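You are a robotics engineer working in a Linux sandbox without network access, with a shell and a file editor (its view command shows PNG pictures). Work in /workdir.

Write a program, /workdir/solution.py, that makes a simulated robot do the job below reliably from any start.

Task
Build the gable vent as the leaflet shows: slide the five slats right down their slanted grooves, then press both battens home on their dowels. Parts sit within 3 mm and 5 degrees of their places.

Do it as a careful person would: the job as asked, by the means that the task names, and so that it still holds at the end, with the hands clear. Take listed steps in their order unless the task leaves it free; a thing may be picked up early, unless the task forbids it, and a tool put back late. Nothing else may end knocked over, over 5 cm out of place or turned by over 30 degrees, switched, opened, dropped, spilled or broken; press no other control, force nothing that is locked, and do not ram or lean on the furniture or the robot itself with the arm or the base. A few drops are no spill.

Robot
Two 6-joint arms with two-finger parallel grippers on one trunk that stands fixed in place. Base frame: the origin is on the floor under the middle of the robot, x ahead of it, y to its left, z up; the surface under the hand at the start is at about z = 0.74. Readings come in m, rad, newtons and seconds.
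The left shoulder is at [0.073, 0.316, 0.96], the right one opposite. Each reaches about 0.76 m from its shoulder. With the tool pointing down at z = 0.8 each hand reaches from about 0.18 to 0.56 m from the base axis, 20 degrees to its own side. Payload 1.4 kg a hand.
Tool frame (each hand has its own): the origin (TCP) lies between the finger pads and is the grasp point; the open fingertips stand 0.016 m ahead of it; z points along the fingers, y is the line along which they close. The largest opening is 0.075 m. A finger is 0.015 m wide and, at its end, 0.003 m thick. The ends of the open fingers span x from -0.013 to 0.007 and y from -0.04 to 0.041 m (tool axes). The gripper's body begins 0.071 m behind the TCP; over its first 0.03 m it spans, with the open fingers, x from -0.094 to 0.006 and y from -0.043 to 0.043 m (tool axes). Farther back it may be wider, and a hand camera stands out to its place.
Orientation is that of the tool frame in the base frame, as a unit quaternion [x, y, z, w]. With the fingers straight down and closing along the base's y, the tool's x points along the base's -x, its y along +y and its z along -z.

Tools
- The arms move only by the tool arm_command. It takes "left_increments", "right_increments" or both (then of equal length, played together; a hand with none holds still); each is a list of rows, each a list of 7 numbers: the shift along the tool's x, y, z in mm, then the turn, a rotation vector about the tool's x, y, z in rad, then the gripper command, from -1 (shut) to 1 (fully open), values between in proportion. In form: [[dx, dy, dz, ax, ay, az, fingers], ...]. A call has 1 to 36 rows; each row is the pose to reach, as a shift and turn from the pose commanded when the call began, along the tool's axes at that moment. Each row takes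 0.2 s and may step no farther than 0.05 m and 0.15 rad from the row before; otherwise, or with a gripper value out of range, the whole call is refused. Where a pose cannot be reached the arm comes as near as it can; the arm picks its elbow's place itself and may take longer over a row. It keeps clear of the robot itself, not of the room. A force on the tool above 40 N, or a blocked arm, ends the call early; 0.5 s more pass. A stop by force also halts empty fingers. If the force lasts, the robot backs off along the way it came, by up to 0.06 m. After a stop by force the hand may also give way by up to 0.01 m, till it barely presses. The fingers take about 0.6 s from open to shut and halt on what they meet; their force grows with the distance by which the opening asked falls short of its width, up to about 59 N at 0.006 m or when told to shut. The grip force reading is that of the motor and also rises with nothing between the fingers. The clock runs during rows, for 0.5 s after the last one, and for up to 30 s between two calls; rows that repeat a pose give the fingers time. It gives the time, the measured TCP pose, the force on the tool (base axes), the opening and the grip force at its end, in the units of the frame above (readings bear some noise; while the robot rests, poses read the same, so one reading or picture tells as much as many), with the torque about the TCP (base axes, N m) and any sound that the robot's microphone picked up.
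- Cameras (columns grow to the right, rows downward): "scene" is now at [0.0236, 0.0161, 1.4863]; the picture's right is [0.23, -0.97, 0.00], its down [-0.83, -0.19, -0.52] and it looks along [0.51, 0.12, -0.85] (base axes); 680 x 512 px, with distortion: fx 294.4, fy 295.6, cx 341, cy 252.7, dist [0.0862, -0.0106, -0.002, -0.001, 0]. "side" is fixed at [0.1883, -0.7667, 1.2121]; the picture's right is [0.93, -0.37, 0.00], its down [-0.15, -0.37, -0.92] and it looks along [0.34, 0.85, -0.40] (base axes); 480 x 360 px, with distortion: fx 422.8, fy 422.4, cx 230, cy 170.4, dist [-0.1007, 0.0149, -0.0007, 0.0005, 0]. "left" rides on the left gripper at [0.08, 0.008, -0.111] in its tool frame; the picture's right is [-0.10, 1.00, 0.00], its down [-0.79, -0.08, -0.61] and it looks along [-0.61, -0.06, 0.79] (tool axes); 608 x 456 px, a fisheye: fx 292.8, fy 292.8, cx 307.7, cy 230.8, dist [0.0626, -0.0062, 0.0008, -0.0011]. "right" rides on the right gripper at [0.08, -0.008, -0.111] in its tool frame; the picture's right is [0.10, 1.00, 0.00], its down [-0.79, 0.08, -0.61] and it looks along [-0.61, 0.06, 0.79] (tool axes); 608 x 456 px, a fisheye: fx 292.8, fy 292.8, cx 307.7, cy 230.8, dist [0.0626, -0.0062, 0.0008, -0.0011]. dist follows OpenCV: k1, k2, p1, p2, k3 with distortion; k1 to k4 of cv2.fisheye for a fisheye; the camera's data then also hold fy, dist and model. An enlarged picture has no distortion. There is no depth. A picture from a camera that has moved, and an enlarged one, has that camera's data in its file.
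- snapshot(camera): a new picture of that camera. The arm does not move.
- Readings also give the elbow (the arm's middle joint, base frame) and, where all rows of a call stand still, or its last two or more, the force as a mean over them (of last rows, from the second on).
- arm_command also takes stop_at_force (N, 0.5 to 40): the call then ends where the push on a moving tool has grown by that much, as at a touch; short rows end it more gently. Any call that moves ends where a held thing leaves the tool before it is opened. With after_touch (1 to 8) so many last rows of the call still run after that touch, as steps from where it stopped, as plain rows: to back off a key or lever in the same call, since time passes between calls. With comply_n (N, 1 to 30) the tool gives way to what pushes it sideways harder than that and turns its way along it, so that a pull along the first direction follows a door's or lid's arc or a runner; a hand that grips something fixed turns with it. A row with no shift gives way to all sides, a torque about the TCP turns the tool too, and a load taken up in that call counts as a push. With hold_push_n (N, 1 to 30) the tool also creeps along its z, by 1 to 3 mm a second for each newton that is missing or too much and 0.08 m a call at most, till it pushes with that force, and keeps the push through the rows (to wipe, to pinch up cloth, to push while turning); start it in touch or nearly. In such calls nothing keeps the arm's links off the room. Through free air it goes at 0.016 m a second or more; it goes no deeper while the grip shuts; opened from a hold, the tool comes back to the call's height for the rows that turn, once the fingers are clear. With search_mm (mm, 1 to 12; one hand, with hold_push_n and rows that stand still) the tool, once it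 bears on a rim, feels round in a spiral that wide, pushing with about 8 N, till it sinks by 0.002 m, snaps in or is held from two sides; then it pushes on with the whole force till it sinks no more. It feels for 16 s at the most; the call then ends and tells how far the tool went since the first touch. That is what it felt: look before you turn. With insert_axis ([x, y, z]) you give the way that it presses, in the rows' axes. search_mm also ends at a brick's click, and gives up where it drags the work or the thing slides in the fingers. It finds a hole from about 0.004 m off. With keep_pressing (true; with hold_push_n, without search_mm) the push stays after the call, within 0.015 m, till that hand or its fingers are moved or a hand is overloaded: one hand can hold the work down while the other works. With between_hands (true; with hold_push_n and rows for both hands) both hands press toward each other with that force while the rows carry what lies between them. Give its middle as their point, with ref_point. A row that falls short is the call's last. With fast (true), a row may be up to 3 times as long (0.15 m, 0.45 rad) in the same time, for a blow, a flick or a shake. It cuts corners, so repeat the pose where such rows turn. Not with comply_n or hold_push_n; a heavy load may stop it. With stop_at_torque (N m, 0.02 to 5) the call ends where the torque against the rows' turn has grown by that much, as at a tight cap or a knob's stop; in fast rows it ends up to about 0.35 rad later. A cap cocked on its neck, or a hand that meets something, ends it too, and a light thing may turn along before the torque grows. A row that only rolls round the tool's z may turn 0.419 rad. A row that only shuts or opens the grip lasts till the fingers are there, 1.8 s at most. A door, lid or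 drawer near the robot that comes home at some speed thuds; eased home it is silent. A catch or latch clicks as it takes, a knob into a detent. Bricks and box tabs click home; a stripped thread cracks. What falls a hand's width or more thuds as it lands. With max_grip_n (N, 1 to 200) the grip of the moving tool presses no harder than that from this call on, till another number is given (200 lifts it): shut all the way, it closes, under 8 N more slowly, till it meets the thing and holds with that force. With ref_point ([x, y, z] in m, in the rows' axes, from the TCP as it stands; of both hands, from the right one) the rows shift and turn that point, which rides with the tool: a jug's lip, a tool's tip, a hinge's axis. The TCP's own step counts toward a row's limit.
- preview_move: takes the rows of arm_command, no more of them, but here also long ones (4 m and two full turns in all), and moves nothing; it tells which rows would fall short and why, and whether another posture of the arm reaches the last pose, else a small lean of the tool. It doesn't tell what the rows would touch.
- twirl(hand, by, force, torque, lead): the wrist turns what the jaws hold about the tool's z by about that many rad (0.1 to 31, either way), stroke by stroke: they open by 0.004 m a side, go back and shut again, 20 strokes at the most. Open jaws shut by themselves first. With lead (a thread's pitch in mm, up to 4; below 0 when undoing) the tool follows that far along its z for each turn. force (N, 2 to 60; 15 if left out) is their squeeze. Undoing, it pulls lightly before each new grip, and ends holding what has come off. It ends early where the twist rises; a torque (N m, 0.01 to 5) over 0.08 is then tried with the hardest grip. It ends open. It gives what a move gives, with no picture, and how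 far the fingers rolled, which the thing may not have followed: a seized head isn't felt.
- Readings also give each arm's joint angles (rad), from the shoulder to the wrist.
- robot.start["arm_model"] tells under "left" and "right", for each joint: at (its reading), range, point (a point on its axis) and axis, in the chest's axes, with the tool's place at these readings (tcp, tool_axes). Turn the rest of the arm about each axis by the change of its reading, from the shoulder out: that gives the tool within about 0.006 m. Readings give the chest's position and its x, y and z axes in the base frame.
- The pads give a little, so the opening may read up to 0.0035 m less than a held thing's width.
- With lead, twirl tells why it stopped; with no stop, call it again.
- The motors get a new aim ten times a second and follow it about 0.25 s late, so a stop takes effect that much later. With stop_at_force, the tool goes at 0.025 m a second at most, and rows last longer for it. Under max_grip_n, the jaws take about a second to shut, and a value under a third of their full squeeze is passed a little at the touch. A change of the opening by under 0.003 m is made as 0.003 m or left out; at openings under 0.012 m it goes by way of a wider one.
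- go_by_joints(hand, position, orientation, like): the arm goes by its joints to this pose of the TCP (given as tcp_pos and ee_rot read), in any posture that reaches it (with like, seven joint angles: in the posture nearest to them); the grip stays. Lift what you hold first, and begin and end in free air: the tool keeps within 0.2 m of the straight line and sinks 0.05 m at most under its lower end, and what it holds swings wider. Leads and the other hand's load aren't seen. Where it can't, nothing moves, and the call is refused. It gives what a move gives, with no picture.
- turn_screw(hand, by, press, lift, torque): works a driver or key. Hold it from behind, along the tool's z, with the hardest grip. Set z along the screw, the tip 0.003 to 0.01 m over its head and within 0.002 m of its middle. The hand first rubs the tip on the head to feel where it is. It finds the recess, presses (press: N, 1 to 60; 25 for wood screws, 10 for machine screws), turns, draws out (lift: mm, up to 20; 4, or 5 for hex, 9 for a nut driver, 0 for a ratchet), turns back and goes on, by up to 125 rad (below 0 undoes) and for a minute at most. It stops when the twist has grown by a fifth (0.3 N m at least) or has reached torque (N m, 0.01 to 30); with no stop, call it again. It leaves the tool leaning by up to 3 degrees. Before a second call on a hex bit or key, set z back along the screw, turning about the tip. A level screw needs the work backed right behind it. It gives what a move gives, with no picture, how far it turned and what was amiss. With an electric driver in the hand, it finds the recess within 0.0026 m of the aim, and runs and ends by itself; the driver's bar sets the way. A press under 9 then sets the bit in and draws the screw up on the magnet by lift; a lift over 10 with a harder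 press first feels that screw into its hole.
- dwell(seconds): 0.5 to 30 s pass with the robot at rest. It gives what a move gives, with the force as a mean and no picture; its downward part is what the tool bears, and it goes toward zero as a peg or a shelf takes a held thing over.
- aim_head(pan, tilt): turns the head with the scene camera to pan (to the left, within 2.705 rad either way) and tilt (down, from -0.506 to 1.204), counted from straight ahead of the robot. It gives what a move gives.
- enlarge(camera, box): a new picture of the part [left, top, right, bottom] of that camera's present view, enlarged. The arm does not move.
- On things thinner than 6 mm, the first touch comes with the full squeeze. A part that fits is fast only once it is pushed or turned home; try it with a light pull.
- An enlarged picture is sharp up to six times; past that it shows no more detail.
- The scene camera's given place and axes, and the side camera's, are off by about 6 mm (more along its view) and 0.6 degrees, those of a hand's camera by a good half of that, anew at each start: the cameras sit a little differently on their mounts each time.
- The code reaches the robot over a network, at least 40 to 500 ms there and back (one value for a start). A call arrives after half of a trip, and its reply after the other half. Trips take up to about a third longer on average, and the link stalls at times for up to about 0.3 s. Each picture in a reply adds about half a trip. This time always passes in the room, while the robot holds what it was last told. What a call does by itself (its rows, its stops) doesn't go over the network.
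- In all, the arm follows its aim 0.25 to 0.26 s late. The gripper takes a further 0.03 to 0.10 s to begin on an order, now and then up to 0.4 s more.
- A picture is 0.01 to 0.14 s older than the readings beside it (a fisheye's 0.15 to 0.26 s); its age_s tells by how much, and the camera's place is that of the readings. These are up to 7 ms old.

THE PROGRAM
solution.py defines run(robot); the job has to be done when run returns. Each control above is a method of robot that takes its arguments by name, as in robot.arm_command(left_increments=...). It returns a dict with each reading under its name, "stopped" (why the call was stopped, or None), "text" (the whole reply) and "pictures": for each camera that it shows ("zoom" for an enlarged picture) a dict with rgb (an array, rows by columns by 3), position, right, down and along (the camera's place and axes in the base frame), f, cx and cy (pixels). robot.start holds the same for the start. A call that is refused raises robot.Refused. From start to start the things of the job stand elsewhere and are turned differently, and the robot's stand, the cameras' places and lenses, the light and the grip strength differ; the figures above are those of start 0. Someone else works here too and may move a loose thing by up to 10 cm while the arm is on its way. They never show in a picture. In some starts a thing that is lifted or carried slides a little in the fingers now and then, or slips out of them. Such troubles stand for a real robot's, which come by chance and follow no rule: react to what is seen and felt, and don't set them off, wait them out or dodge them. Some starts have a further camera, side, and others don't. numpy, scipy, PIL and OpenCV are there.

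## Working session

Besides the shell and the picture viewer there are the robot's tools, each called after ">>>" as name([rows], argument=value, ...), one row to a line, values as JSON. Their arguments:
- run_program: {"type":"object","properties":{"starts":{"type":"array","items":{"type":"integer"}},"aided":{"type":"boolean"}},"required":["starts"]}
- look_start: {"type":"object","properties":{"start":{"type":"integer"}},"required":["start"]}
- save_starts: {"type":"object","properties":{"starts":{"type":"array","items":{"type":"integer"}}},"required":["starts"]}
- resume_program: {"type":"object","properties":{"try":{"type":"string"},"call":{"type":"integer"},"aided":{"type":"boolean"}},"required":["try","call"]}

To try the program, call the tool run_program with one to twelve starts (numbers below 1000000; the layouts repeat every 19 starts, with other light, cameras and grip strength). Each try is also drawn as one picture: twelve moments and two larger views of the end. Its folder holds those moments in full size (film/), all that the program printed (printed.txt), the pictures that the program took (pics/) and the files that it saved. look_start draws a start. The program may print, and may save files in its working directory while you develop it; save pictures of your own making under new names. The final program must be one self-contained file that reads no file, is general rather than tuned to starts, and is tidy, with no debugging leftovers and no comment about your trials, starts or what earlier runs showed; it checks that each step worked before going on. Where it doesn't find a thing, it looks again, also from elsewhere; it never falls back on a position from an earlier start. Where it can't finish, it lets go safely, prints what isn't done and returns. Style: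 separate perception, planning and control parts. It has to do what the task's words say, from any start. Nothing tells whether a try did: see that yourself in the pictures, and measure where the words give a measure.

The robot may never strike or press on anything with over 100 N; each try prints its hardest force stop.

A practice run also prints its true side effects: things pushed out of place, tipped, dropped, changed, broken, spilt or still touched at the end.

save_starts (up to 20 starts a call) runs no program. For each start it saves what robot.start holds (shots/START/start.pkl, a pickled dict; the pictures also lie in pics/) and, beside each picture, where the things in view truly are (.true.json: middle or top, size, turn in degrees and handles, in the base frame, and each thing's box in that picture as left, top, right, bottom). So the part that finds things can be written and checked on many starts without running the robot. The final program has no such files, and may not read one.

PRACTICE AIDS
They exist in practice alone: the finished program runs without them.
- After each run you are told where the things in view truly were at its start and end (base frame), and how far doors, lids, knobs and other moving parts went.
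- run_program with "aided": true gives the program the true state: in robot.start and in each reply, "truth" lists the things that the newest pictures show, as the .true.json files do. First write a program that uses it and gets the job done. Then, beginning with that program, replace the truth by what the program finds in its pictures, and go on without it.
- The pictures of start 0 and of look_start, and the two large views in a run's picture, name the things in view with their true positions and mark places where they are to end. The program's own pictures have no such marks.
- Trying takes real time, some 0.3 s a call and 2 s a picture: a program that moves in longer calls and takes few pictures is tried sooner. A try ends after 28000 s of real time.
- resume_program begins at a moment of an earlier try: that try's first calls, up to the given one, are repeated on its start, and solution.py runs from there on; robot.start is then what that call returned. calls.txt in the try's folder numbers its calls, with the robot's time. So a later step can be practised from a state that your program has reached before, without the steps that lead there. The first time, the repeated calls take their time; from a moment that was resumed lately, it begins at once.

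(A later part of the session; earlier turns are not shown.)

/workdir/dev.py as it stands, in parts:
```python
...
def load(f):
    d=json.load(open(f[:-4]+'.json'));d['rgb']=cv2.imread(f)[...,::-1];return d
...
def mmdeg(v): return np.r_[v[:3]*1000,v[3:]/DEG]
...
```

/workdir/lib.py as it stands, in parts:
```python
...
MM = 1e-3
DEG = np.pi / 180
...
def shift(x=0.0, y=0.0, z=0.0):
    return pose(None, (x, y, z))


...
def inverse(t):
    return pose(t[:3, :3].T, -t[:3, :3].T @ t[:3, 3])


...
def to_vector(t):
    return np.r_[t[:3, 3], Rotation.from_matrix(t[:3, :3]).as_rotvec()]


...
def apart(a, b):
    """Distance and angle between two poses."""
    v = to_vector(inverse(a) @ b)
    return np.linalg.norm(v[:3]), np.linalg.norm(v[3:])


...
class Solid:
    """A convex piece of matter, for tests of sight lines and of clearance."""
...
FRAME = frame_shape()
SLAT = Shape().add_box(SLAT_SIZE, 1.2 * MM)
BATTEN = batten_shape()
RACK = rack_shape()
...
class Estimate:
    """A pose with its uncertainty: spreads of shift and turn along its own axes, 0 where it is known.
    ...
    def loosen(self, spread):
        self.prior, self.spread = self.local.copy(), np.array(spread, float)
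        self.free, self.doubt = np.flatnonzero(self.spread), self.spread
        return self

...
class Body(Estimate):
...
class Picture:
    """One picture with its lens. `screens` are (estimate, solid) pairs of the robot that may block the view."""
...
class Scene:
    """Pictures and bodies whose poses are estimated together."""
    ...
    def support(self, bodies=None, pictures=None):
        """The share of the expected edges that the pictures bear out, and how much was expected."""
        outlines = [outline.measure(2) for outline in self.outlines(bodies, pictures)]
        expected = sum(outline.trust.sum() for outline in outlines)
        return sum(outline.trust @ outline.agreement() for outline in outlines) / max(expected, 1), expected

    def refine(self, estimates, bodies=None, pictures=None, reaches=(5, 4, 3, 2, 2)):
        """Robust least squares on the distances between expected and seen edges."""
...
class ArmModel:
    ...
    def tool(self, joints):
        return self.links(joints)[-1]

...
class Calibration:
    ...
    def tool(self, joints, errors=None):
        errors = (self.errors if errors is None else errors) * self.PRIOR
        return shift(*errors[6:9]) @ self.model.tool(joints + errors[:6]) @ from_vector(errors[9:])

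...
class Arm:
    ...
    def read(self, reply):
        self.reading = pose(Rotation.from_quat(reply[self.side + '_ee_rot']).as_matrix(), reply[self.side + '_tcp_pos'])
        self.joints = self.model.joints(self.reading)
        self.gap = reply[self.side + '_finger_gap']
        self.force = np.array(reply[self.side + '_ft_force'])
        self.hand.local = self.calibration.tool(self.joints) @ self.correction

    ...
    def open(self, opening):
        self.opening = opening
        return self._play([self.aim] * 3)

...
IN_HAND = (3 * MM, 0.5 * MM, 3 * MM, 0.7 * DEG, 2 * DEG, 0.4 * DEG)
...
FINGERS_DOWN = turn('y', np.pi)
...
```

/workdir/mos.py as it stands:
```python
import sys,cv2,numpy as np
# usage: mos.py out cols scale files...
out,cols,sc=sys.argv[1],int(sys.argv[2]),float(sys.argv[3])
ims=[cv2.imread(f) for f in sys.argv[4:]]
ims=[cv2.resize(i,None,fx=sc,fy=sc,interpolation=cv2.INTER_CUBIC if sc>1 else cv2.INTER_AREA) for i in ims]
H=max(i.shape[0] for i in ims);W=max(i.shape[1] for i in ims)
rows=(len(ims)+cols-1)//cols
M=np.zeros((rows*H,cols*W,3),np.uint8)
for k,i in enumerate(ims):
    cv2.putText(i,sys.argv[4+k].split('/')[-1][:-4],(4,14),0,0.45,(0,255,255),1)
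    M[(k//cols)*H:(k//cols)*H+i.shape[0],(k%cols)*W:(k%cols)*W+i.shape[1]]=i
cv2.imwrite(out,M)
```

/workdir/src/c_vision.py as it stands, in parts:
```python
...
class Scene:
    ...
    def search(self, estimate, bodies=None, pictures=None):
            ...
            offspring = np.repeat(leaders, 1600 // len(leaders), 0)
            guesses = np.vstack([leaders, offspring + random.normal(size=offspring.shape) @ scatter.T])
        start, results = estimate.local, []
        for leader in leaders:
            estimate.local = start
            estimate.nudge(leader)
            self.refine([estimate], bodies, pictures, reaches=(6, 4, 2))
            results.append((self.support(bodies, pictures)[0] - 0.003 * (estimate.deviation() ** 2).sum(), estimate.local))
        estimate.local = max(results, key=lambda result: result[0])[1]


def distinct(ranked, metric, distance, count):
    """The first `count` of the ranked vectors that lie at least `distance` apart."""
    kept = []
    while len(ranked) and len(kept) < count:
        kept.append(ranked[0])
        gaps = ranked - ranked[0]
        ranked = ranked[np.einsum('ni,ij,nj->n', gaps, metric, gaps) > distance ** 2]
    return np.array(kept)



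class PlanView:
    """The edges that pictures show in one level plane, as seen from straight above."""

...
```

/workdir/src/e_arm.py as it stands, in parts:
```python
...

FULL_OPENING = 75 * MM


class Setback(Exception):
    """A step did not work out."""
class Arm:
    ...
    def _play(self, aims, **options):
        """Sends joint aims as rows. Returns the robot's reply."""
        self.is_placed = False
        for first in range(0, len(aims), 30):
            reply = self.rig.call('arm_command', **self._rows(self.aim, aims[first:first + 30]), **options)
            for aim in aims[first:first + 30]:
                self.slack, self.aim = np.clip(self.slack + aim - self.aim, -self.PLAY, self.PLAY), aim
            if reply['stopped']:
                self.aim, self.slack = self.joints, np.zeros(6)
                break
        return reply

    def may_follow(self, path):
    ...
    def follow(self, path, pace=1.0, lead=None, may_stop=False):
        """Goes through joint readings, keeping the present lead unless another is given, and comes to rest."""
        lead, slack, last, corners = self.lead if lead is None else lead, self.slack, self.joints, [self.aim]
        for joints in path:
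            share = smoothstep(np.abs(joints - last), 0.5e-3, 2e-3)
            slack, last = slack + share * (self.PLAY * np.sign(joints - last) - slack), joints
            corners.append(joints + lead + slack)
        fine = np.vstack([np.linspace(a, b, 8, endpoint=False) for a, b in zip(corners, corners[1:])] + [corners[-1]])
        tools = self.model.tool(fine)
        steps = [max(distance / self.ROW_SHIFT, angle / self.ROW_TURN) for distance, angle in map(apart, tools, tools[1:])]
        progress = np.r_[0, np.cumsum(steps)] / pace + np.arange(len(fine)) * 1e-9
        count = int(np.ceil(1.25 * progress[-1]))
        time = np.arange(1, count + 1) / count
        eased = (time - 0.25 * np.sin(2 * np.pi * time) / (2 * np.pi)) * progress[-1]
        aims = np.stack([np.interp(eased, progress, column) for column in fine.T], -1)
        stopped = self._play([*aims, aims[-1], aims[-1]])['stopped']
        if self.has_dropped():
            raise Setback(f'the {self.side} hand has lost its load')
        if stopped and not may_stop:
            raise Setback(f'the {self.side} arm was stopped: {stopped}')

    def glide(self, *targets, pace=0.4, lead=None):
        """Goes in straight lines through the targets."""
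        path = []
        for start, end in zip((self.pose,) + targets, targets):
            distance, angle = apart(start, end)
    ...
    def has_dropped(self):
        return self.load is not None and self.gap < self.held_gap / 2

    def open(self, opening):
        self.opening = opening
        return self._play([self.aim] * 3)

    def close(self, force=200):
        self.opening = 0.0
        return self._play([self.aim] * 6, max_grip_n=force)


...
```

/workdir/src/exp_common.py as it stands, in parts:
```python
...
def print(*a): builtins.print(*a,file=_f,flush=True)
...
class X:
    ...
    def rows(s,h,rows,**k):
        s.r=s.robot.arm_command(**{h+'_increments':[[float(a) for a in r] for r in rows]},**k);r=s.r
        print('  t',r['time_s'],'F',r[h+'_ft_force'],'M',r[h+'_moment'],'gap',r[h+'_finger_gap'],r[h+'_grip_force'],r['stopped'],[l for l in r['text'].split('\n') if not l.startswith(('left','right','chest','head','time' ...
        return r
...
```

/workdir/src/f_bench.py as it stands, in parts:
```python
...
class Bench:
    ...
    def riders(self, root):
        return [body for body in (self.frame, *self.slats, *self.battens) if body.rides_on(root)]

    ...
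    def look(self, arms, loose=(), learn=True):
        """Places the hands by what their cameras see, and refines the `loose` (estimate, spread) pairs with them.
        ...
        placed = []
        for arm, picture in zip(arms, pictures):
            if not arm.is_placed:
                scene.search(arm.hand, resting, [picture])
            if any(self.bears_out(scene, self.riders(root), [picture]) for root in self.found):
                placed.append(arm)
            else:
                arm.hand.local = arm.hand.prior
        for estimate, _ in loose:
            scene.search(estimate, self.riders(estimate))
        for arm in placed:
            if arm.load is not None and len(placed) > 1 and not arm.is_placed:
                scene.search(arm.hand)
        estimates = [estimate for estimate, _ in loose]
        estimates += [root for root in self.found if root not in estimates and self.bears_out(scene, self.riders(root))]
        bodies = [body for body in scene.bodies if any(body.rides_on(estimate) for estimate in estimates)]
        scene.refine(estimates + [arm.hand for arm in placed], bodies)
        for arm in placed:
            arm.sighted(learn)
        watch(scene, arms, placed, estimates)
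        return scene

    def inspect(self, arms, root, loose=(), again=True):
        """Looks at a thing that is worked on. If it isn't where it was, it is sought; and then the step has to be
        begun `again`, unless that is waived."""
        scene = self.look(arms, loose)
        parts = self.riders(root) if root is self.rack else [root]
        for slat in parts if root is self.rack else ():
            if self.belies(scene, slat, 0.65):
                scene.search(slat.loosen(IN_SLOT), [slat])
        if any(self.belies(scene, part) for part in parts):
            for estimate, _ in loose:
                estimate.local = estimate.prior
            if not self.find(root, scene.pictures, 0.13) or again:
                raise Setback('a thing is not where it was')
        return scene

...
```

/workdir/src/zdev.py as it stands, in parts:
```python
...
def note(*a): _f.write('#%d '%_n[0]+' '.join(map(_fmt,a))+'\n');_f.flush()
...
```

View /workdir/v/a.png

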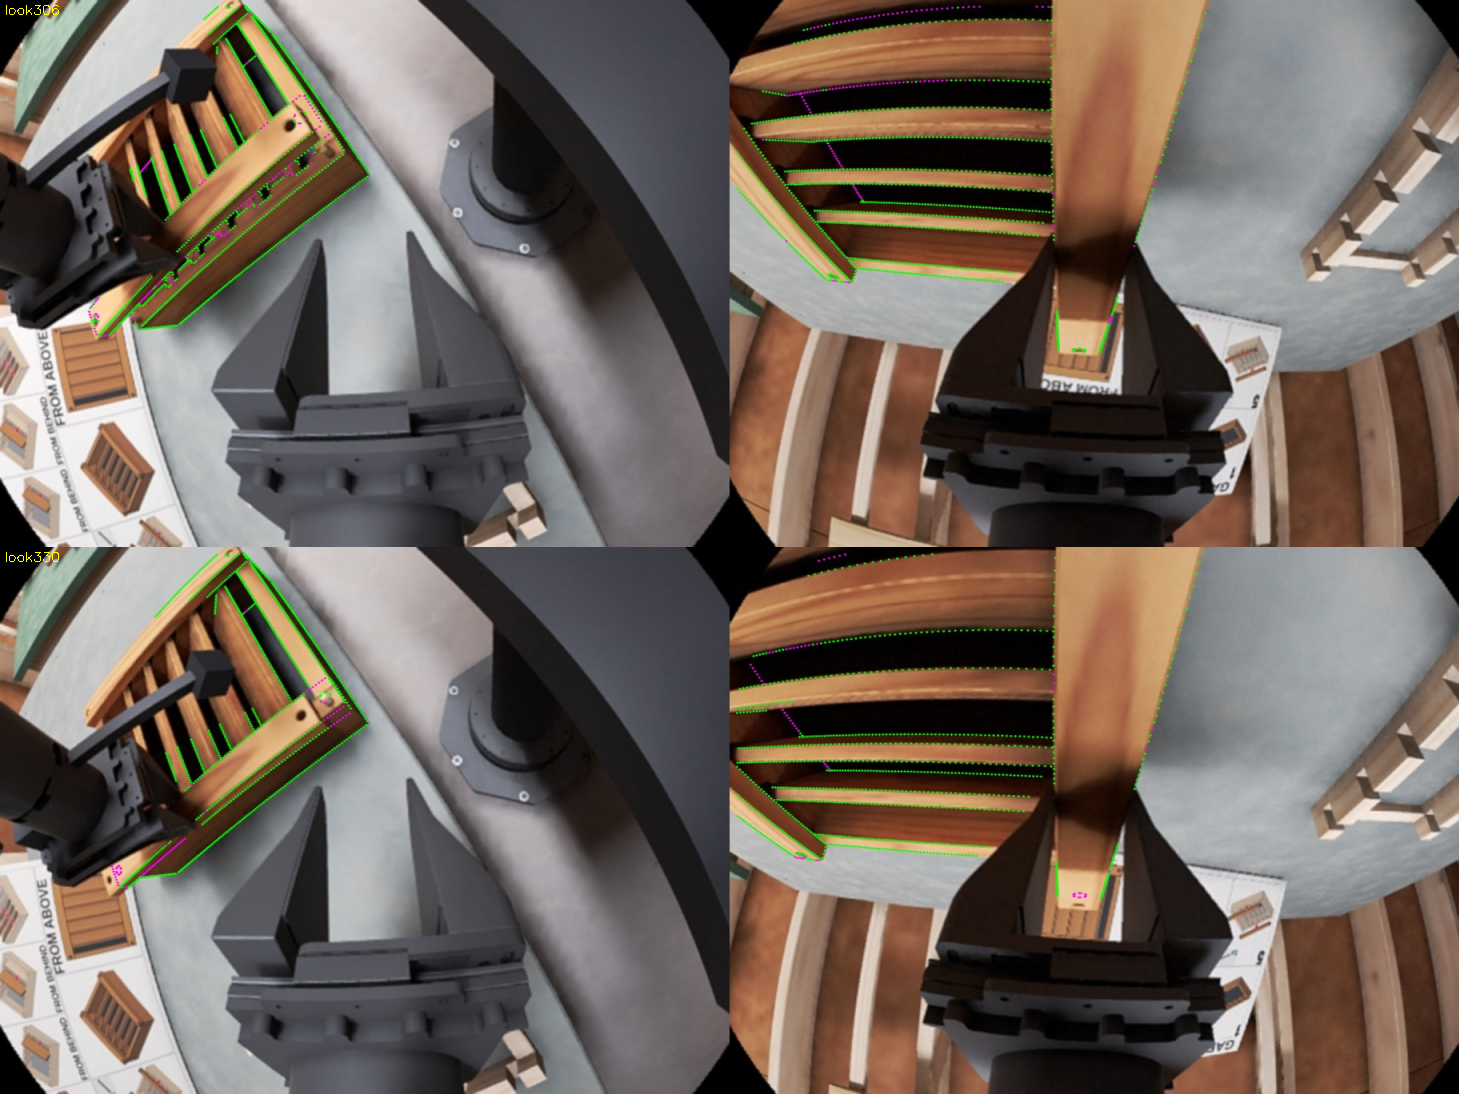

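```bash
cd /workdir && grep -v preview runs/023_start33/out.txt | awk '{c=substr($1,2)+0; if(c>=270 && c<=296)print}' | cut -c1-170 | head -40; grep -E "truth cedar batten" runs/023_start33/out.txt | head -4;  python3 mos.py v/a.png 3 0.55 runs/023_start33/look287.jpg runs/023_start33/look290.jpg runs/023_start33/look292.jpg
```

```text
#270 look l[-0.1  0.   0.1 -0.  -0.  -0. ] r[ 0.3 -0.8  1.2 -0.   0.1  0.1] batten1:0.88(43)/0.83(24) frame:0.91(171)/0.94(171) batten0:0.00(0)/0.89(28)
#270 heights [ 0.1  0.3] 0.865 68.3
#270    truth cedar batten [0.517, -0.035, 0.812] 92 1
#270    truth cedar batten [0.49, -0.307, 0.748] 101 0
#270 frame move inf 1.4 [left (0,-143,-16|180.0) (460,-60,804|-90.0)]
#276 look l[ 0.7 -0.1  1.9 -0.2  0.6 -0.1] frame:0.92(151) batten0:0.77(16)
#277     glide l 4 [-0.3 -0.8 -1.2 -0.   0.1  0. ] [ 4.2 -2.5 -0.7] room 0.73
#278 look l[ 0.4  0.4  0.4 -0.1  0.2  0. ] frame:0.89(120) batten0:0.71(16)
#279     glide l 1 [ 1.   0.5 -0.5  0.1 -0.1 -0.1] [-1.  -0.2  0.5] room 0.75
#281     glide l 12 [41.  -0.5 -0.9  0.7  8.5 -3.6] [ 1.8  6.   2. ] room 0.43
#282     glide l 3 [ 2.1 -7.  -1.3  0.9  1.  -2.3] [ 1.   3.6  1.5] room 0.51
#283     glide l 1 [-7.1 -2.3 -1.5  0.4 -1.6  0.1] [ 3.5 -5.2  0.8] room 0.55
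#283 carried frame@(457,-68,804|-90.2)
#283    truth vent frame [0.452, -0.062, 0.779] -90 0
#284     glide l 1 [-0.9  0.5 -0.9  0.2 -0.6 -0.2] [ 0.2  2.7  1.2] room 0.52
#286     glide l 6 [-0.3  0.5  2.  -0.2  0.   0. ] [ 0.8 -1.3 -0.9] room 0.26
#287 look l[-0.2 -0.1  4.5 -0.1  0.2  0. ] frame:0.86(158)
#287 frame frame@(459,-64,804|-89.8)
#287    truth vent frame [0.452, -0.067, 0.779] -90 0
#287 take batten 0.4 [   0.    0.   13.    0.  156.    0.]
#290 look r[-3.2 -1.2 -0.1  0.1 -0.3  0.3] batten0:0.88(23) frame:0.90(99)
#291     glide r 5 [ 0.9  0.9 -0.7 -0.2  0.1  0. ] [-1.6 -0.2  1.4] room 1.13
#292 look r[-1.5  0.  -0.3  0.1  0.1  0. ] batten0:0.84(24) frame:0.85(58)
#293     glide r 1 [ 0.1 -0.  -0.2 -0.1  0.2  0.1] [-1.1  0.   0.3] room 1.14
#295     glide r 8 [ 3.1 -0.8  2.3 -0.1  0.5  0.2] [ 0.8 -0.2 -1.5] room 1.02
#8    truth cedar batten [0.553, -0.124, 0.748] 85 0
#8    truth cedar batten [0.49, -0.307, 0.748] 101 0
#263    truth cedar batten [0.518, -0.035, 0.82] 92 1
#263    truth cedar batten [0.49, -0.307, 0.748] 101 0
```

View /workdir/v/a.png

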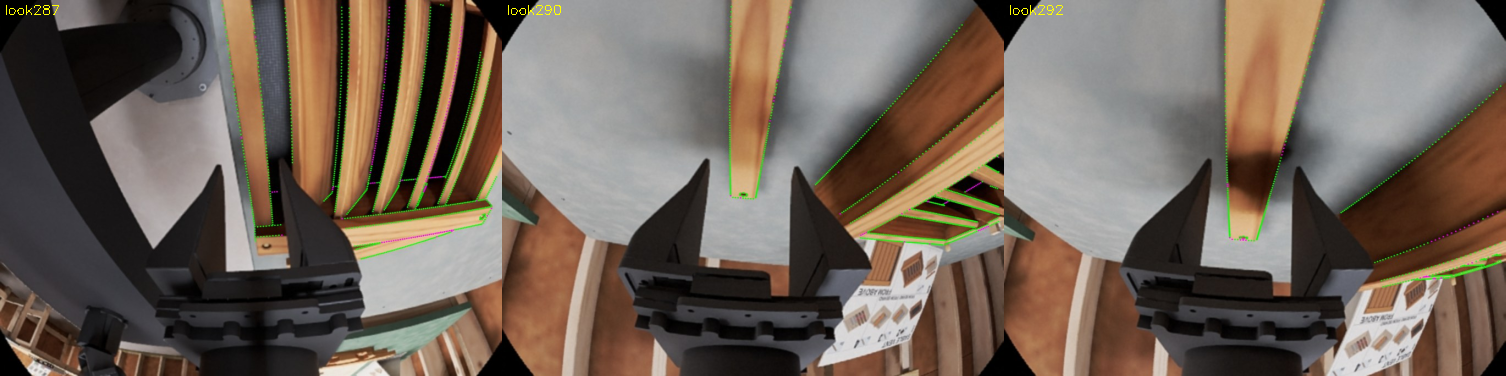

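```bash
cd /workdir && cat t16.py; cat > t20.py <<'EOF'
from dev import *
import sys
F=open('runs/023_start33/scenes.pkl','rb');S=[]
while True:
    try: S.append(pickle.load(F))
    except EOFError: break
for s in S:
    if s['n']>=290:
        hand=[c for c in s['cams'] if c[0]=='right']
        b=[b for b in s['bodies'] if b[0]=='batten0'][0]
        if hand: print(s['n'],mmdeg(to_vector(inverse(b[1])@hand[0][2]@FINGERS_DOWN)),b[2])
EOF
python3 t20.py
```

```text
from dev import *
import sys,copy
def setup(nl,nr,nominal=False):
    J=state('runs/020_start3/state330.pkl');B=J.bench;R=J.rig
    pics=[]
    if nominal:
        B.battens[1].local=batten_seat(-1)
        for i,s in enumerate(B.slats[::-1]): s.local=slat_seat(4-i)@EITHER_END[int(s.local[0,0]<0)]
    for a,n in ((R.left,nl),(R.right,nr)):
        d=load(f'runs/020_start3/pics/{n}_{a.side}.png')
        rep=reported_place(d)
        nomin=state_lens[a.side]
        a.reading=rep@inverse(nomin);a.joints=a.model.joints(a.reading);a.hand.local=a.calibration.tool(a.joints)@a.correction
        a.hand.loosen(a.calibration.spread(a.joints))
        pics.append((d,a))
    pics=[Picture(d,a.lens,R.screens()) for d,a in pics]
    return J,B,R,pics
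st=pickle.load(open('shots/3/start.pkl','rb'))
state_lens={s:inverse(rpose(st,s))@reported_place(st['pictures'][s]) for s in('left','right')}
for nl,nr in ((372,373),(396,397)):
  for nominal in (False,True):
    for use in ((0,1),(0,),(1,)):
        J,B,R,pics=setup(nl,nr,nominal)
        bat=R.right.load
        sc=Scene([pics[i] for i in use],B.bodies())
        rest=[b for b in sc.bodies if not B.is_held(b)]
        for i in use: sc.search(R.arms[i].hand,rest,[pics[i]])
        bat.loosen(IN_HAND);B.frame.loosen(FIXED)
        est=[R.arms[i].hand for i in use]+[bat]+([R.right.hand] if use==(0,) else [])
        sc.refine(est,B.riders(B.frame)+[bat]);sc.refine(est,B.riders(B.frame)+[bat])
        print(nl,nominal,use,(ends(bat,B.frame.pose@batten_seat(1),DOWEL_Y)/MM).ravel(),[ '%.2f'%sc.support(B.riders(B.frame),[p])[0] for p in sc.pictures],R.right.hand.doubt[:3]*1000,R.right.hand.doubt[3:]/DEG)
        if nl==372 and nominal and use==(0,1): tile([draw(sc,p,2) for p in sc.pictures],1)
290 [  1.1    3.13  73.41   0.16 -24.06  -0.45] None
292 [ -2.07   0.86  19.68   0.13 -23.87   0.04] None
306 [  8.06  -0.15  12.96   0.45 -23.93  -0.1 ] hand
312 [ 12.25  -0.16  13.74   0.7  -24.45  -0.1 ] hand
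317 [ 15.23  -0.24  13.54   0.93 -24.34  -0.19] hand
323 [ 18.62  -0.29  13.28   1.11 -24.07  -0.26] hand
327 [ 21.98  -0.29  13.03   1.25 -23.9   -0.26] hand
330 [ 24.05  -0.3   14.02   1.25 -21.78  -0.16] hand
333 [ 25.72  -0.29  14.02   1.21 -22.07  -0.14] hand
336 [ 27.9   -0.32  13.9    1.19 -22.51  -0.19] hand
351 [ -0.41  -0.34  14.16   1.14 -22.48  -0.19] hand
357 [ -0.14  -0.3   14.03   1.26 -22.44  -0.16] hand
363 [  0.1   -0.35  14.07   1.35 -22.48  -0.21] hand
366 [  0.01  -0.3   13.85   1.32 -22.62  -0.24] hand
373 [-12.79   0.22  47.67   1.56 -22.61  -0.1 ] frame
```

```bash
cd /workdir && ls runs/023_start33/pics | sed -n '1,30p' | tr '\n' ' '; echo; ls runs/023_start33/pics | grep -E '^30[0-9]' | tr '\n' ' '; cat > replay.py <<'EOF'
from dev import *
def scenes(run):
    F=open(run+'/scenes.pkl','rb');S=[]
    while True:
        try: S.append(pickle.load(F))
        except EOFError: return S
def rebuild(run,s):
    """Scene as it stood after a look"""
    shapes=dict(frame=FRAME,rack=RACK,slat=SLAT,batten=BATTEN)
    B={n:Body(shapes[n.rstrip('01234')],p) for n,p,_ in s['bodies']}
    screens=[(Estimate(p),Solid(c)) for p,c in s['screens']]
    pics=[]
    for i,(side,cam,*_) in enumerate(s['cams']):
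        n=s['n']-len(s['cams'])+1+i
        pics.append(Picture(load(f'{run}/pics/{n:03d}_{side}.png'),Estimate(cam),screens))
    return Scene(pics,list(B.values())),B
EOF
cat > t20.py <<'EOF'
from replay import *
import sys
for run in sys.argv[1:]:
  for s in scenes(run):
    held=[n for n,p,b in s['bodies'] if b=='hand' and n!='frame']
    if not held or len(s['cams'])<2: continue
    sc,B=rebuild(run,s);b=B[held[0]];start=b.local;res=[]
    t=time.time()
    for off in np.arange(-30,31,3)*MM:
        b.local=start@shift(off);b.loosen(IN_HAND);sc.refine([b],[b],reaches=(3,2))
        res.append((sc.support([b])[0],(inverse(start)@b.local)[0,3]*1000))
    r0=res[10];best=max(res);far=max([r for r in res if abs(r[1]-best[1])>4])
    print(run[-7:],s['n'],held[0],'at0 %.2f best %.2f@%.1f next %.2f@%.1f'%(r0[0],*best,*far),'%.1fs'%(time.time()-t))
EOF
python3 t20.py runs/023_start33
```

```text
000_left.json 000_left.png 000_right.json 000_right.png 000_scene.json 000_scene.png 000_side.json 000_side.png 005_scene.json 005_scene.png 006_zoom.json 006_zoom.png 007_zoom.json 007_zoom.png 008_zoom.json 008_zoom.png 009_zoom.json 009_zoom.png 014_left.json 014_left.png 018_left.json 018_left.png 023_right.json 023_right.png 027_right.json 027_right.png 031_left.json 031_left.png 033_left.json 033_left.png 
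301_left.json 301_left.png 302_right.json 302_right.png 308_left.json 308_left.png 309_right.json 309_right.png Traceback (most recent call last):
  File "/workdir/t20.py", line 7, in <module>
    sc,B=rebuild(run,s);b=B[held[0]];start=b.local;res=[]
         ~~~~~~~^^^^^^^
  File "/workdir/replay.py", line 15, in rebuild
    pics.append(Picture(load(f'{run}/pics/{n:03d}_{side}.png'),Estimate(cam),screens))
                        ~~~~^^^^^^^^^^^^^^^^^^^^^^^^^^^^^^^^^^
  File "/workdir/dev.py", line 14, in load
    d=json.load(open(f[:-4]+'.json'));d['rgb']=cv2.imread(f)[...,::-1];return d
                ~~~~^^^^^^^^^^^^^^^^
FileNotFoundError: [Errno 2] No such file or directory: 'runs/023_start33/pics/053_right.json'
```

```bash
cd /workdir && python3 - <<'EOF'
s=open('replay.py').read()
s=s.replace("""        except EOFError: return S
""","""        except EOFError: break
    files=[f for f in sorted(glob.glob(run+'/pics/*.png'),key=lambda f:int(os.path.basename(f).split('_')[0])) if ('left' in f or 'right' in f) and '/000_' not in f]
    for s in S:
        s['files']=[files.pop(0) for c in s['cams']]
        assert all(c[0] in f for c,f in zip(s['cams'],s['files'])),(s['n'],s['files'])
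    return S
""").replace("""        n=s['n']-len(s['cams'])+1+i
        pics.append(Picture(load(f'{run}/pics/{n:03d}_{side}.png')""","""        pics.append(Picture(load(s['files'][i])""")
open('replay.py','w').write(s)
EOF
python3 t20.py runs/023_start33; ls runs/023_start33/pics/*left.png | wc -l; sed -n 1,30p runs/023_start33/calls.txt | cut -c1-80
```

```text
start33 53 slat4 at0 0.91 best 0.91@-0.0 next 0.63@-6.6 0.3s
start33 58 slat4 at0 0.91 best 0.91@-0.0 next 0.61@-9.2 0.3s
start33 61 slat4 at0 0.88 best 0.88@0.0 next 0.63@-10.1 0.3s
start33 83 slat3 at0 0.85 best 0.85@0.0 next 0.59@30.2 0.3s
start33 88 slat3 at0 0.99 best 0.99@0.1 next 0.68@19.7 0.3s
start33 91 slat3 at0 0.85 best 0.85@-0.0 next 0.62@7.2 0.3s
start33 113 slat2 at0 0.77 best 0.77@0.0 next 0.77@21.8 0.3s
start33 117 slat2 at0 0.78 best 0.82@16.3 next 0.79@23.9 0.3s
start33 120 slat2 at0 0.79 best 0.79@0.0 next 0.78@25.3 0.3s
start33 123 slat2 at0 0.87 best 0.87@-0.0 next 0.76@8.2 0.3s
start33 145 slat1 at0 0.76 best 0.76@0.1 next 0.72@30.0 0.3s
start33 151 slat1 at0 0.74 best 0.74@1.6 next 0.73@26.3 0.3s
start33 154 slat1 at0 0.87 best 0.87@-0.0 next 0.78@7.2 0.3s
start33 216 slat0 at0 0.80 best 0.80@-0.0 next 0.71@15.1 0.3s
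start33 220 slat0 at0 0.89 best 0.89@-0.0 next 0.69@6.7 0.3s
start33 223 slat0 at0 0.85 best 0.85@0.0 next 0.65@6.1 0.3s
start33 248 batten1 at0 0.91 best 0.91@-0.0 next 0.71@6.8 0.4s
start33 254 batten1 at0 0.93 best 0.93@0.0 next 0.75@6.0 0.4s
start33 260 batten1 at0 0.93 best 0.93@-0.0 next 0.74@6.6 0.4s
start33 263 batten1 at0 0.90 best 0.90@0.0 next 0.71@6.0 0.4s
start33 306 batten0 at0 0.70 best 0.85@8.9 next 0.70@-0.1 0.4s
start33 312 batten0 at0 0.71 best 0.93@13.0 next 0.76@8.4 0.4s
start33 317 batten0 at0 0.69 best 0.90@15.9 next 0.73@10.9 0.4s
start33 323 batten0 at0 0.66 best 0.88@18.9 next 0.69@27.6 0.4s
start33 327 batten0 at0 0.63 best 0.90@22.6 next 0.73@16.7 0.4s
start33 330 batten0 at0 0.68 best 0.87@24.0 next 0.72@19.8 0.4s
start33 333 batten0 at0 0.65 best 0.88@25.9 next 0.67@17.3 0.4s
start33 336 batten0 at0 0.65 best 0.87@28.2 next 0.70@22.4 0.4s
start33 351 batten0 at0 0.86 best 0.86@0.0 next 0.71@-5.9 0.4s
start33 357 batten0 at0 0.80 best 0.80@0.0 next 0.67@-4.0 0.4s
start33 363 batten0 at0 0.82 best 0.82@0.0 next 0.70@5.6 0.4s
start33 366 batten0 at0 0.87 best 0.87@-0.0 next 0.70@-5.4 0.4s
63
1 1.9 s arm_command
2 7.7 s arm_command
3 8.9 s aim_head
4 8.9 s snapshot
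5 9.0 s enlarge
6 9.2 s enlarge
7 9.3 s enlarge
8 9.4 s enlarge
9 16.6 s preview_move
10 22.1 s arm_command
11 22.2 s snapshot
12 23.9 s preview_move
13 27.9 s arm_command
14 27.9 s snapshot
15 29.3 s preview_move
16 35.9 s arm_command
17 36.9 s arm_command
18 36.9 s snapshot
19 38.5 s preview_move
20 42.5 s arm_command
21 42.6 s snapshot
22 43.9 s preview_move
23 50.2 s arm_command
24 50.3 s snapshot
25 53.4 s arm_command
26 53.5 s snapshot
27 55.4 s arm_command
28 56.5 s arm_command
29 57.7 s arm_command
30 59.7 s arm_command
```

```bash
cd /workdir && python3 mos.py v/a.png 1 0.75 runs/023_start33/look117.jpg runs/023_start33/look151.jpg
```

```text
(no output)
```

View /workdir/v/a.png

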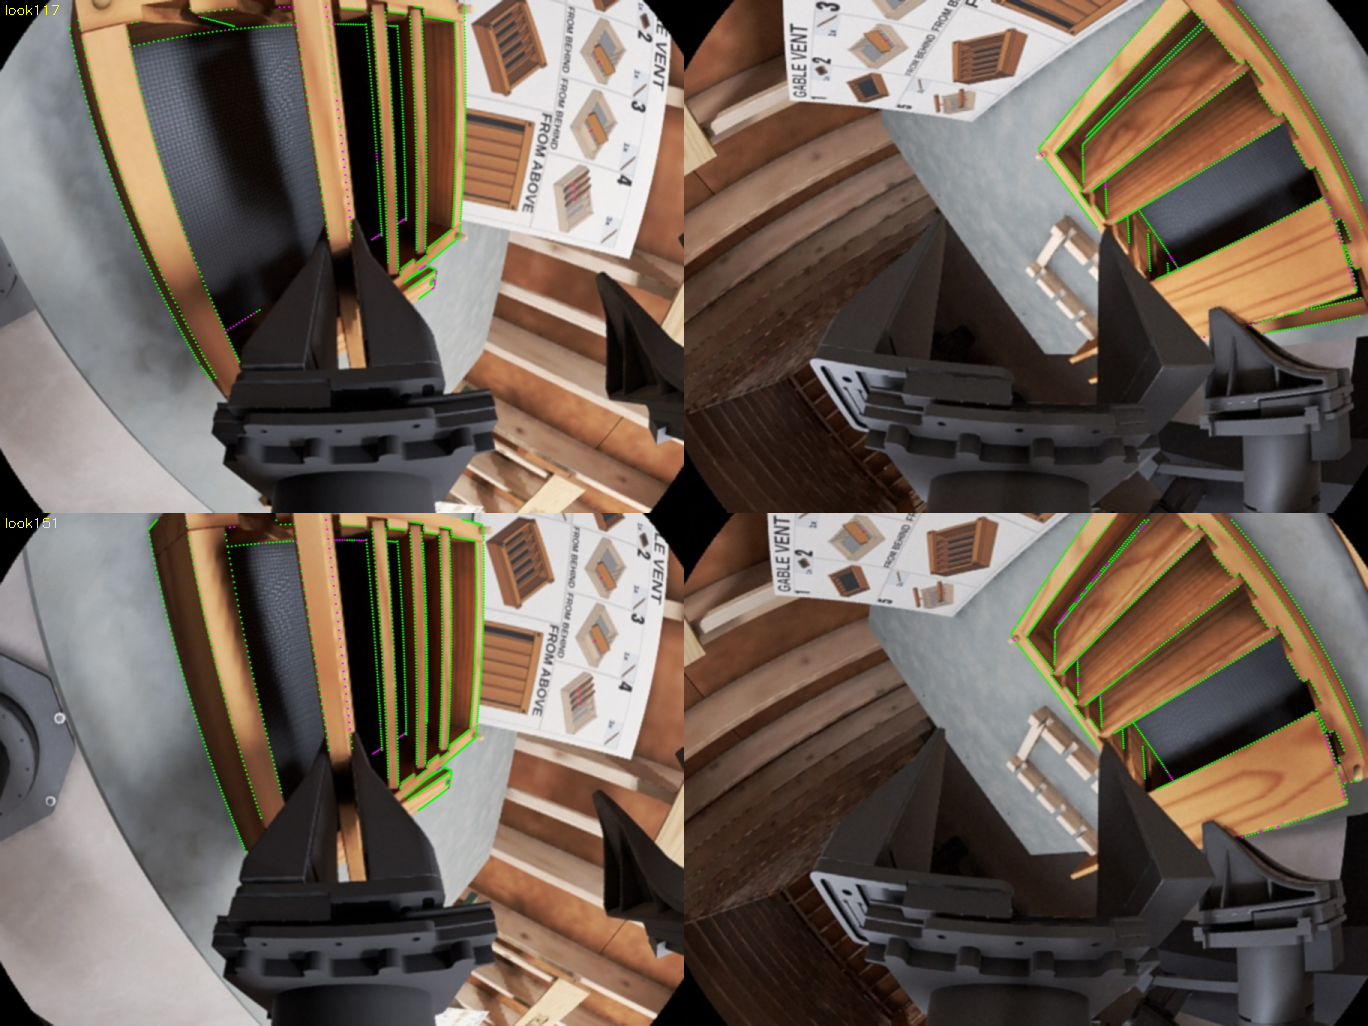

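```bash
cd /workdir && grep -h "arm_command" runs/02*/out.txt | grep -i "short\|reach" | cut -c1-420 | head; grep -v preview runs/023_start33/out.txt | awk '{c=substr($1,2)+0; if(c>=162 && c<=172)print}' | cut -c1-260
```

```text
#205   ! arm_command None left hand out of reach, approached as far as the arm can: row 3 (row 3: joint 4 at its end (1 is at the shoulder); short by 0.003 m and 0.017 rad)
#236   ! arm_command None left hand out of reach, approached as far as the arm can: row 1 (row 1: joint 4 at its end (1 is at the shoulder); short by 0.007 m and 0.0 rad)
#88   ! arm_command None left hand out of reach, approached as far as the arm can: row 3 (row 3: the arm would meet the other arm; short by 0.004 m and 0.0 rad)
#110   ! arm_command None left hand out of reach, approached as far as the arm can: row 2 (row 2: the arm would meet the other arm; short by 0.005 m and 0.0 rad)
#161   ! arm_command None left hand out of reach, approached as far as the arm can: row 4 (row 4: the arm would meet the other arm; short by 0.006 m and 0.017 rad)
#165   ! arm_command None left hand out of reach, approached as far as the arm can: row 15 (row 15: the arm would meet the robot's body; short by 0.007 m and 0.035 rad)
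#162 look l[-0.9 -0.8  0.5 -0.3  0.1  0. ] rack:1.00(8) frame:0.95(171)
#163     glide l 17 [-138.1  -59.2   25.2  -15.6  -34.    -2. ] [-0.8 -0.8  1.5] room 0.20
#164 look l[-0.6  0.9  0.1  0.4  0.1 -0. ] slat0:0.79(18) rack:0.79(18) frame:0.81(175)
#165   ! arm_command None left hand out of reach, approached as far as the arm can: row 15 (row 15: the arm would meet the robot's body; short by 0.007 m and 0.035 rad)
#165     glide l 11 [ -78.1 -151.7  -52.9    5.4  -39.6    6.6] [-1.2 -1.4 -1.1] room 0.32
#166     glide l 12 [100.6 -32.6   3.9  32.6  -7.2   9.1] [-4.4 -2.6  6.2] room 0.15
#168     glide l 8 [ 26.6  56.3 -43.5  -8.   22.6 -18.1] [-1.2  1.2  1. ] room 0.73
#169     glide l 7 [-34.   68.1  18.6 -16.6   0.6   2.5] [ 1.5  0.2  3.2] room 0.70
#171 SETBACK the left hand missed its grip
```

```bash
cd /workdir && cp -r src src_023 && python3 - <<'EOF'
import re
def sub(f,a,b,n=1):
    s=open(f).read(); assert s.count(a)>=1,(f,a); open(f,'w').write(s.replace(a,b) if n==0 else s.replace(a,b,n))
f='src/e_arm.py'
sub(f,'''        """Sends joint aims as rows. Returns the robot's reply."""''','''        """Sends joint aims as rows. Returns why they were cut short, if they were."""''')
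sub(f,'''            if reply['stopped']:
                self.aim, self.slack = self.joints, np.zeros(6)
                break
        return reply
''','''            if reply['stopped'] or OUT_OF_REACH in reply['text']:
                self.aim, self.slack = self.joints, np.zeros(6)
                return reply['stopped'] or OUT_OF_REACH
        return None
''')
sub(f,'''FULL_OPENING = 75 * MM
''','''FULL_OPENING = 75 * MM
OUT_OF_REACH = 'out of reach'
''')
sub(f,'''        stopped = self._play([*aims, aims[-1], aims[-1]])['stopped']
        if self.has_dropped():
            raise Setback(f'the {self.side} hand has lost its load')
        if stopped and not may_stop:
            raise Setback(f'the {self.side} arm was stopped: {stopped}')
''','''        stopped = self._play([*aims, aims[-1], aims[-1]])
        distance, angle = apart(self.reading, self.model.tool(path[-1]))
        if self.has_dropped():
            raise Setback(f'the {self.side} hand has lost its load')
        if distance > 70 * MM or angle > 20 * DEG:
            self.aim, self.slack = self.joints, np.zeros(6)
            raise Setback(f'the {self.side} arm did not get where it should')
        if stopped and not may_stop and (stopped != OUT_OF_REACH or distance > 10 * MM or angle > 3 * DEG):
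            raise Setback(f'the {self.side} arm was stopped: {stopped}')
''')
sub(f,"        return self._play([self.aim] * 3)","        self._play([self.aim] * 3)")
sub(f,"        return self._play([self.aim] * 6, max_grip_n=force)","        self._play([self.aim] * 6, max_grip_n=force)")

f='src/c_vision.py'
sub(f,'''        estimate.local = max(results, key=lambda result: result[0])[1]


def distinct''','''        estimate.local = max(results, key=lambda result: result[0])[1]

    def slide(self, body):
        """Tries a long body at other places along its length, which only its ends tell apart.
        Returns whether one of them is clearly better."""
        start, spread, results = body.local, body.spread, [(self.support([body])[0] + 0.09, body.local)]
        for offset in np.arange(-30, 31, 3) * MM:
            body.local = start @ shift(offset)
            self.refine([body.loosen(spread)], [body], reaches=(3, 2))
            results.append((self.support([body])[0], body.local))
        body.local = max(results, key=lambda result: result[0])[1]
        body.loosen(spread)
        return body.local is not start


def distinct''')
sub(f,"    return np.array(kept)\n\n\n\n","    return np.array(kept)\n\n\n")
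f='src/f_bench.py'
sub(f,'''        scene.refine(estimates + [arm.hand for arm in placed], bodies)
''','''        scene.refine(estimates + [arm.hand for arm in placed], bodies)
        if any([scene.slide(arm.load) for arm in placed if arm.load in estimates]):
            note('slid')
            scene.refine(estimates + [arm.hand for arm in placed], bodies)
''')
sub(f,'''        scene = self.look(arms, loose)
        parts = self.riders(root) if root is self.rack else [root]
''','''        before = [estimate.local for estimate, _ in loose]
        scene = self.look(arms, loose)
        parts = self.riders(root) if root is self.rack else [root]
''')
sub(f,'''            for estimate, _ in loose:
                estimate.local = estimate.prior
            if not self.find''','''            for (estimate, _), local in zip(loose, before):
                estimate.local = local
            if not self.find''')
EOF
sed -n 1,200p t12.py; cat t17.py | head -40
```

```text
from dev import *
import lib,sys
lib.note=lambda *a:None
FR=dict(zip(range(19),[0]*19))
def setup(s,front=None):
    class R:
        start=pickle.load(open(f'shots/{s}/start.pkl','rb'))
    rig=Rig(R)
    Bench._lens_place=staticmethod(lambda arm,data:Estimate(inverse(arm.reading)@reported_place(data),base=arm.hand))
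    B=Bench(rig);T=truth(s)
    g=lambda n:[t for t in T if t['name']==n]
    t=g('vent frame')[0];B.frame.local=flat(*t['centre'][:2],FRAME_TOP,t['yaw']*DEG)
    t=g('slat rack')[0];B.rack.local=flat(*t['centre'][:2],RACK_SLAT_Z,t['yaw']*DEG)
    for b,t in zip(B.battens,g('cedar batten')): b.local=flat(*t['centre'],(t['yaw']+90)*DEG)
    B.found=[B.frame,B.rack,*B.battens]
    d=R.start['pictures']['scene'];B.wide_view=Picture(d,Estimate(reported_place(d)));B.measure_front()
    S=Space(B);return rig,B,S,Planner(S)
def f(a): return '(%.0f,%.0f,%.0f|%.0f)'%(*(a[:3,3]*1000),yaw_of(a)/DEG)
if __name__=='__main__':
  for s in map(int,sys.argv[1:]) if sys.argv[1:] else range(19):
    rig,B,S,P=setup(s);t0=time.time();out='%d front %.3f %s'%(s,B.front,f(B.frame.pose))
    def mv(gr,st):
        global out
        for i in range(4):
            m=P.frame_move(rig.arms,gr,st)
            if m is None: break
            out+=' ->%s%s%s'%(m[0].side[0],np.round(m[1][:2,3]*1000).astype(int),f(m[2][-1]));B.frame.local=flat(*m[2][-1][:2,3],FRAME_TOP,yaw_of(m[2][-1]))
    mv([4,3,2,1,0],[-1,1])
    F=B.frame.pose[None]
    out+=' slat %.2f %.2f'%(P.slat_fitting(F,4).min(),P.slat_fitting(F,0).min())
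    fit=P.slat_fitting(F,4)[0].min(1)-SLAT_HOLDS[1]
    pull=P.rack_pull(4);out+=' pull %.0f (%.2f)'%(pull*1000,P.slat_hold(B.rack.pose@shift(y=-pull)@B.slats[4].local,4)[1])
    for k,b in enumerate(B.slats): b.base=B.frame;b.local=slat_seat(k)
    st=[-1,1];bt=list(B.battens)
    while st:
        mv([],st)
        b,k=P.next_batten(st);c=P.batten_hold(b,k)[1];out+=' bat %d %.2f'%(k,c)
        st.remove(k);bt.remove(b);b.base=B.frame;b.local=batten_seat(k)
    print(out,'%.0fs'%(time.time()-t0),flush=True)
from dev import *
J=state('runs/023_start22/state216.pkl');B=J.bench;R=J.rig;S=J.space
for a in R.arms: a.may_follow=lambda p:True
print([f(a.pose) for a in R.arms],[a.joints for a in R.arms])
F=B.frame.pose;slat=R.left.load
end,c=cheapest(EITHER_END,J.planner.slat_fitting(F[None],0)[0,0])
T=F@slat_seat(0)@shift(z=POISED)@end@inverse(slat.local);q=R.left.calibration.joints(T)
g=S.gauge(R.left)
t=time.time();print(c,f(T),q,R.left.calibration.room(q),g(q),g(R.left.joints),S.route(R.left,T),time.time()-t)
for i in range(3):
    t=time.time();print(S.route(R.left,T),S.route(R.left,S.aside(R.left)),time.time()-t)
print([round(g(x)*1000) for x in np.linspace(R.left.joints,q,15)])
for dz in (.01,.02,.04,.06): 
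    q=R.left.calibration.joints(shift(z=dz)@R.left.pose);print(dz,g(q),R.left.calibration.room(q))
J=state('runs/023_start31/state023.pkl');B=J.bench;R=J.rig;S=J.space
for fr in (.288,.28,.274,.265):
    B.front=fr;sp,ti=J.planner._spots();sv=J.planner.service(sp,J.grooves,J.stiles)
    m=J.planner.frame_move(R.arms,J.grooves,J.stiles)
    print(fr,len(sp),np.isfinite(sv).sum(),[(f(sp[i]),round(sv[i],2)) for i in np.argsort(sv)[:5]],m and f(m[2][-1]))
```

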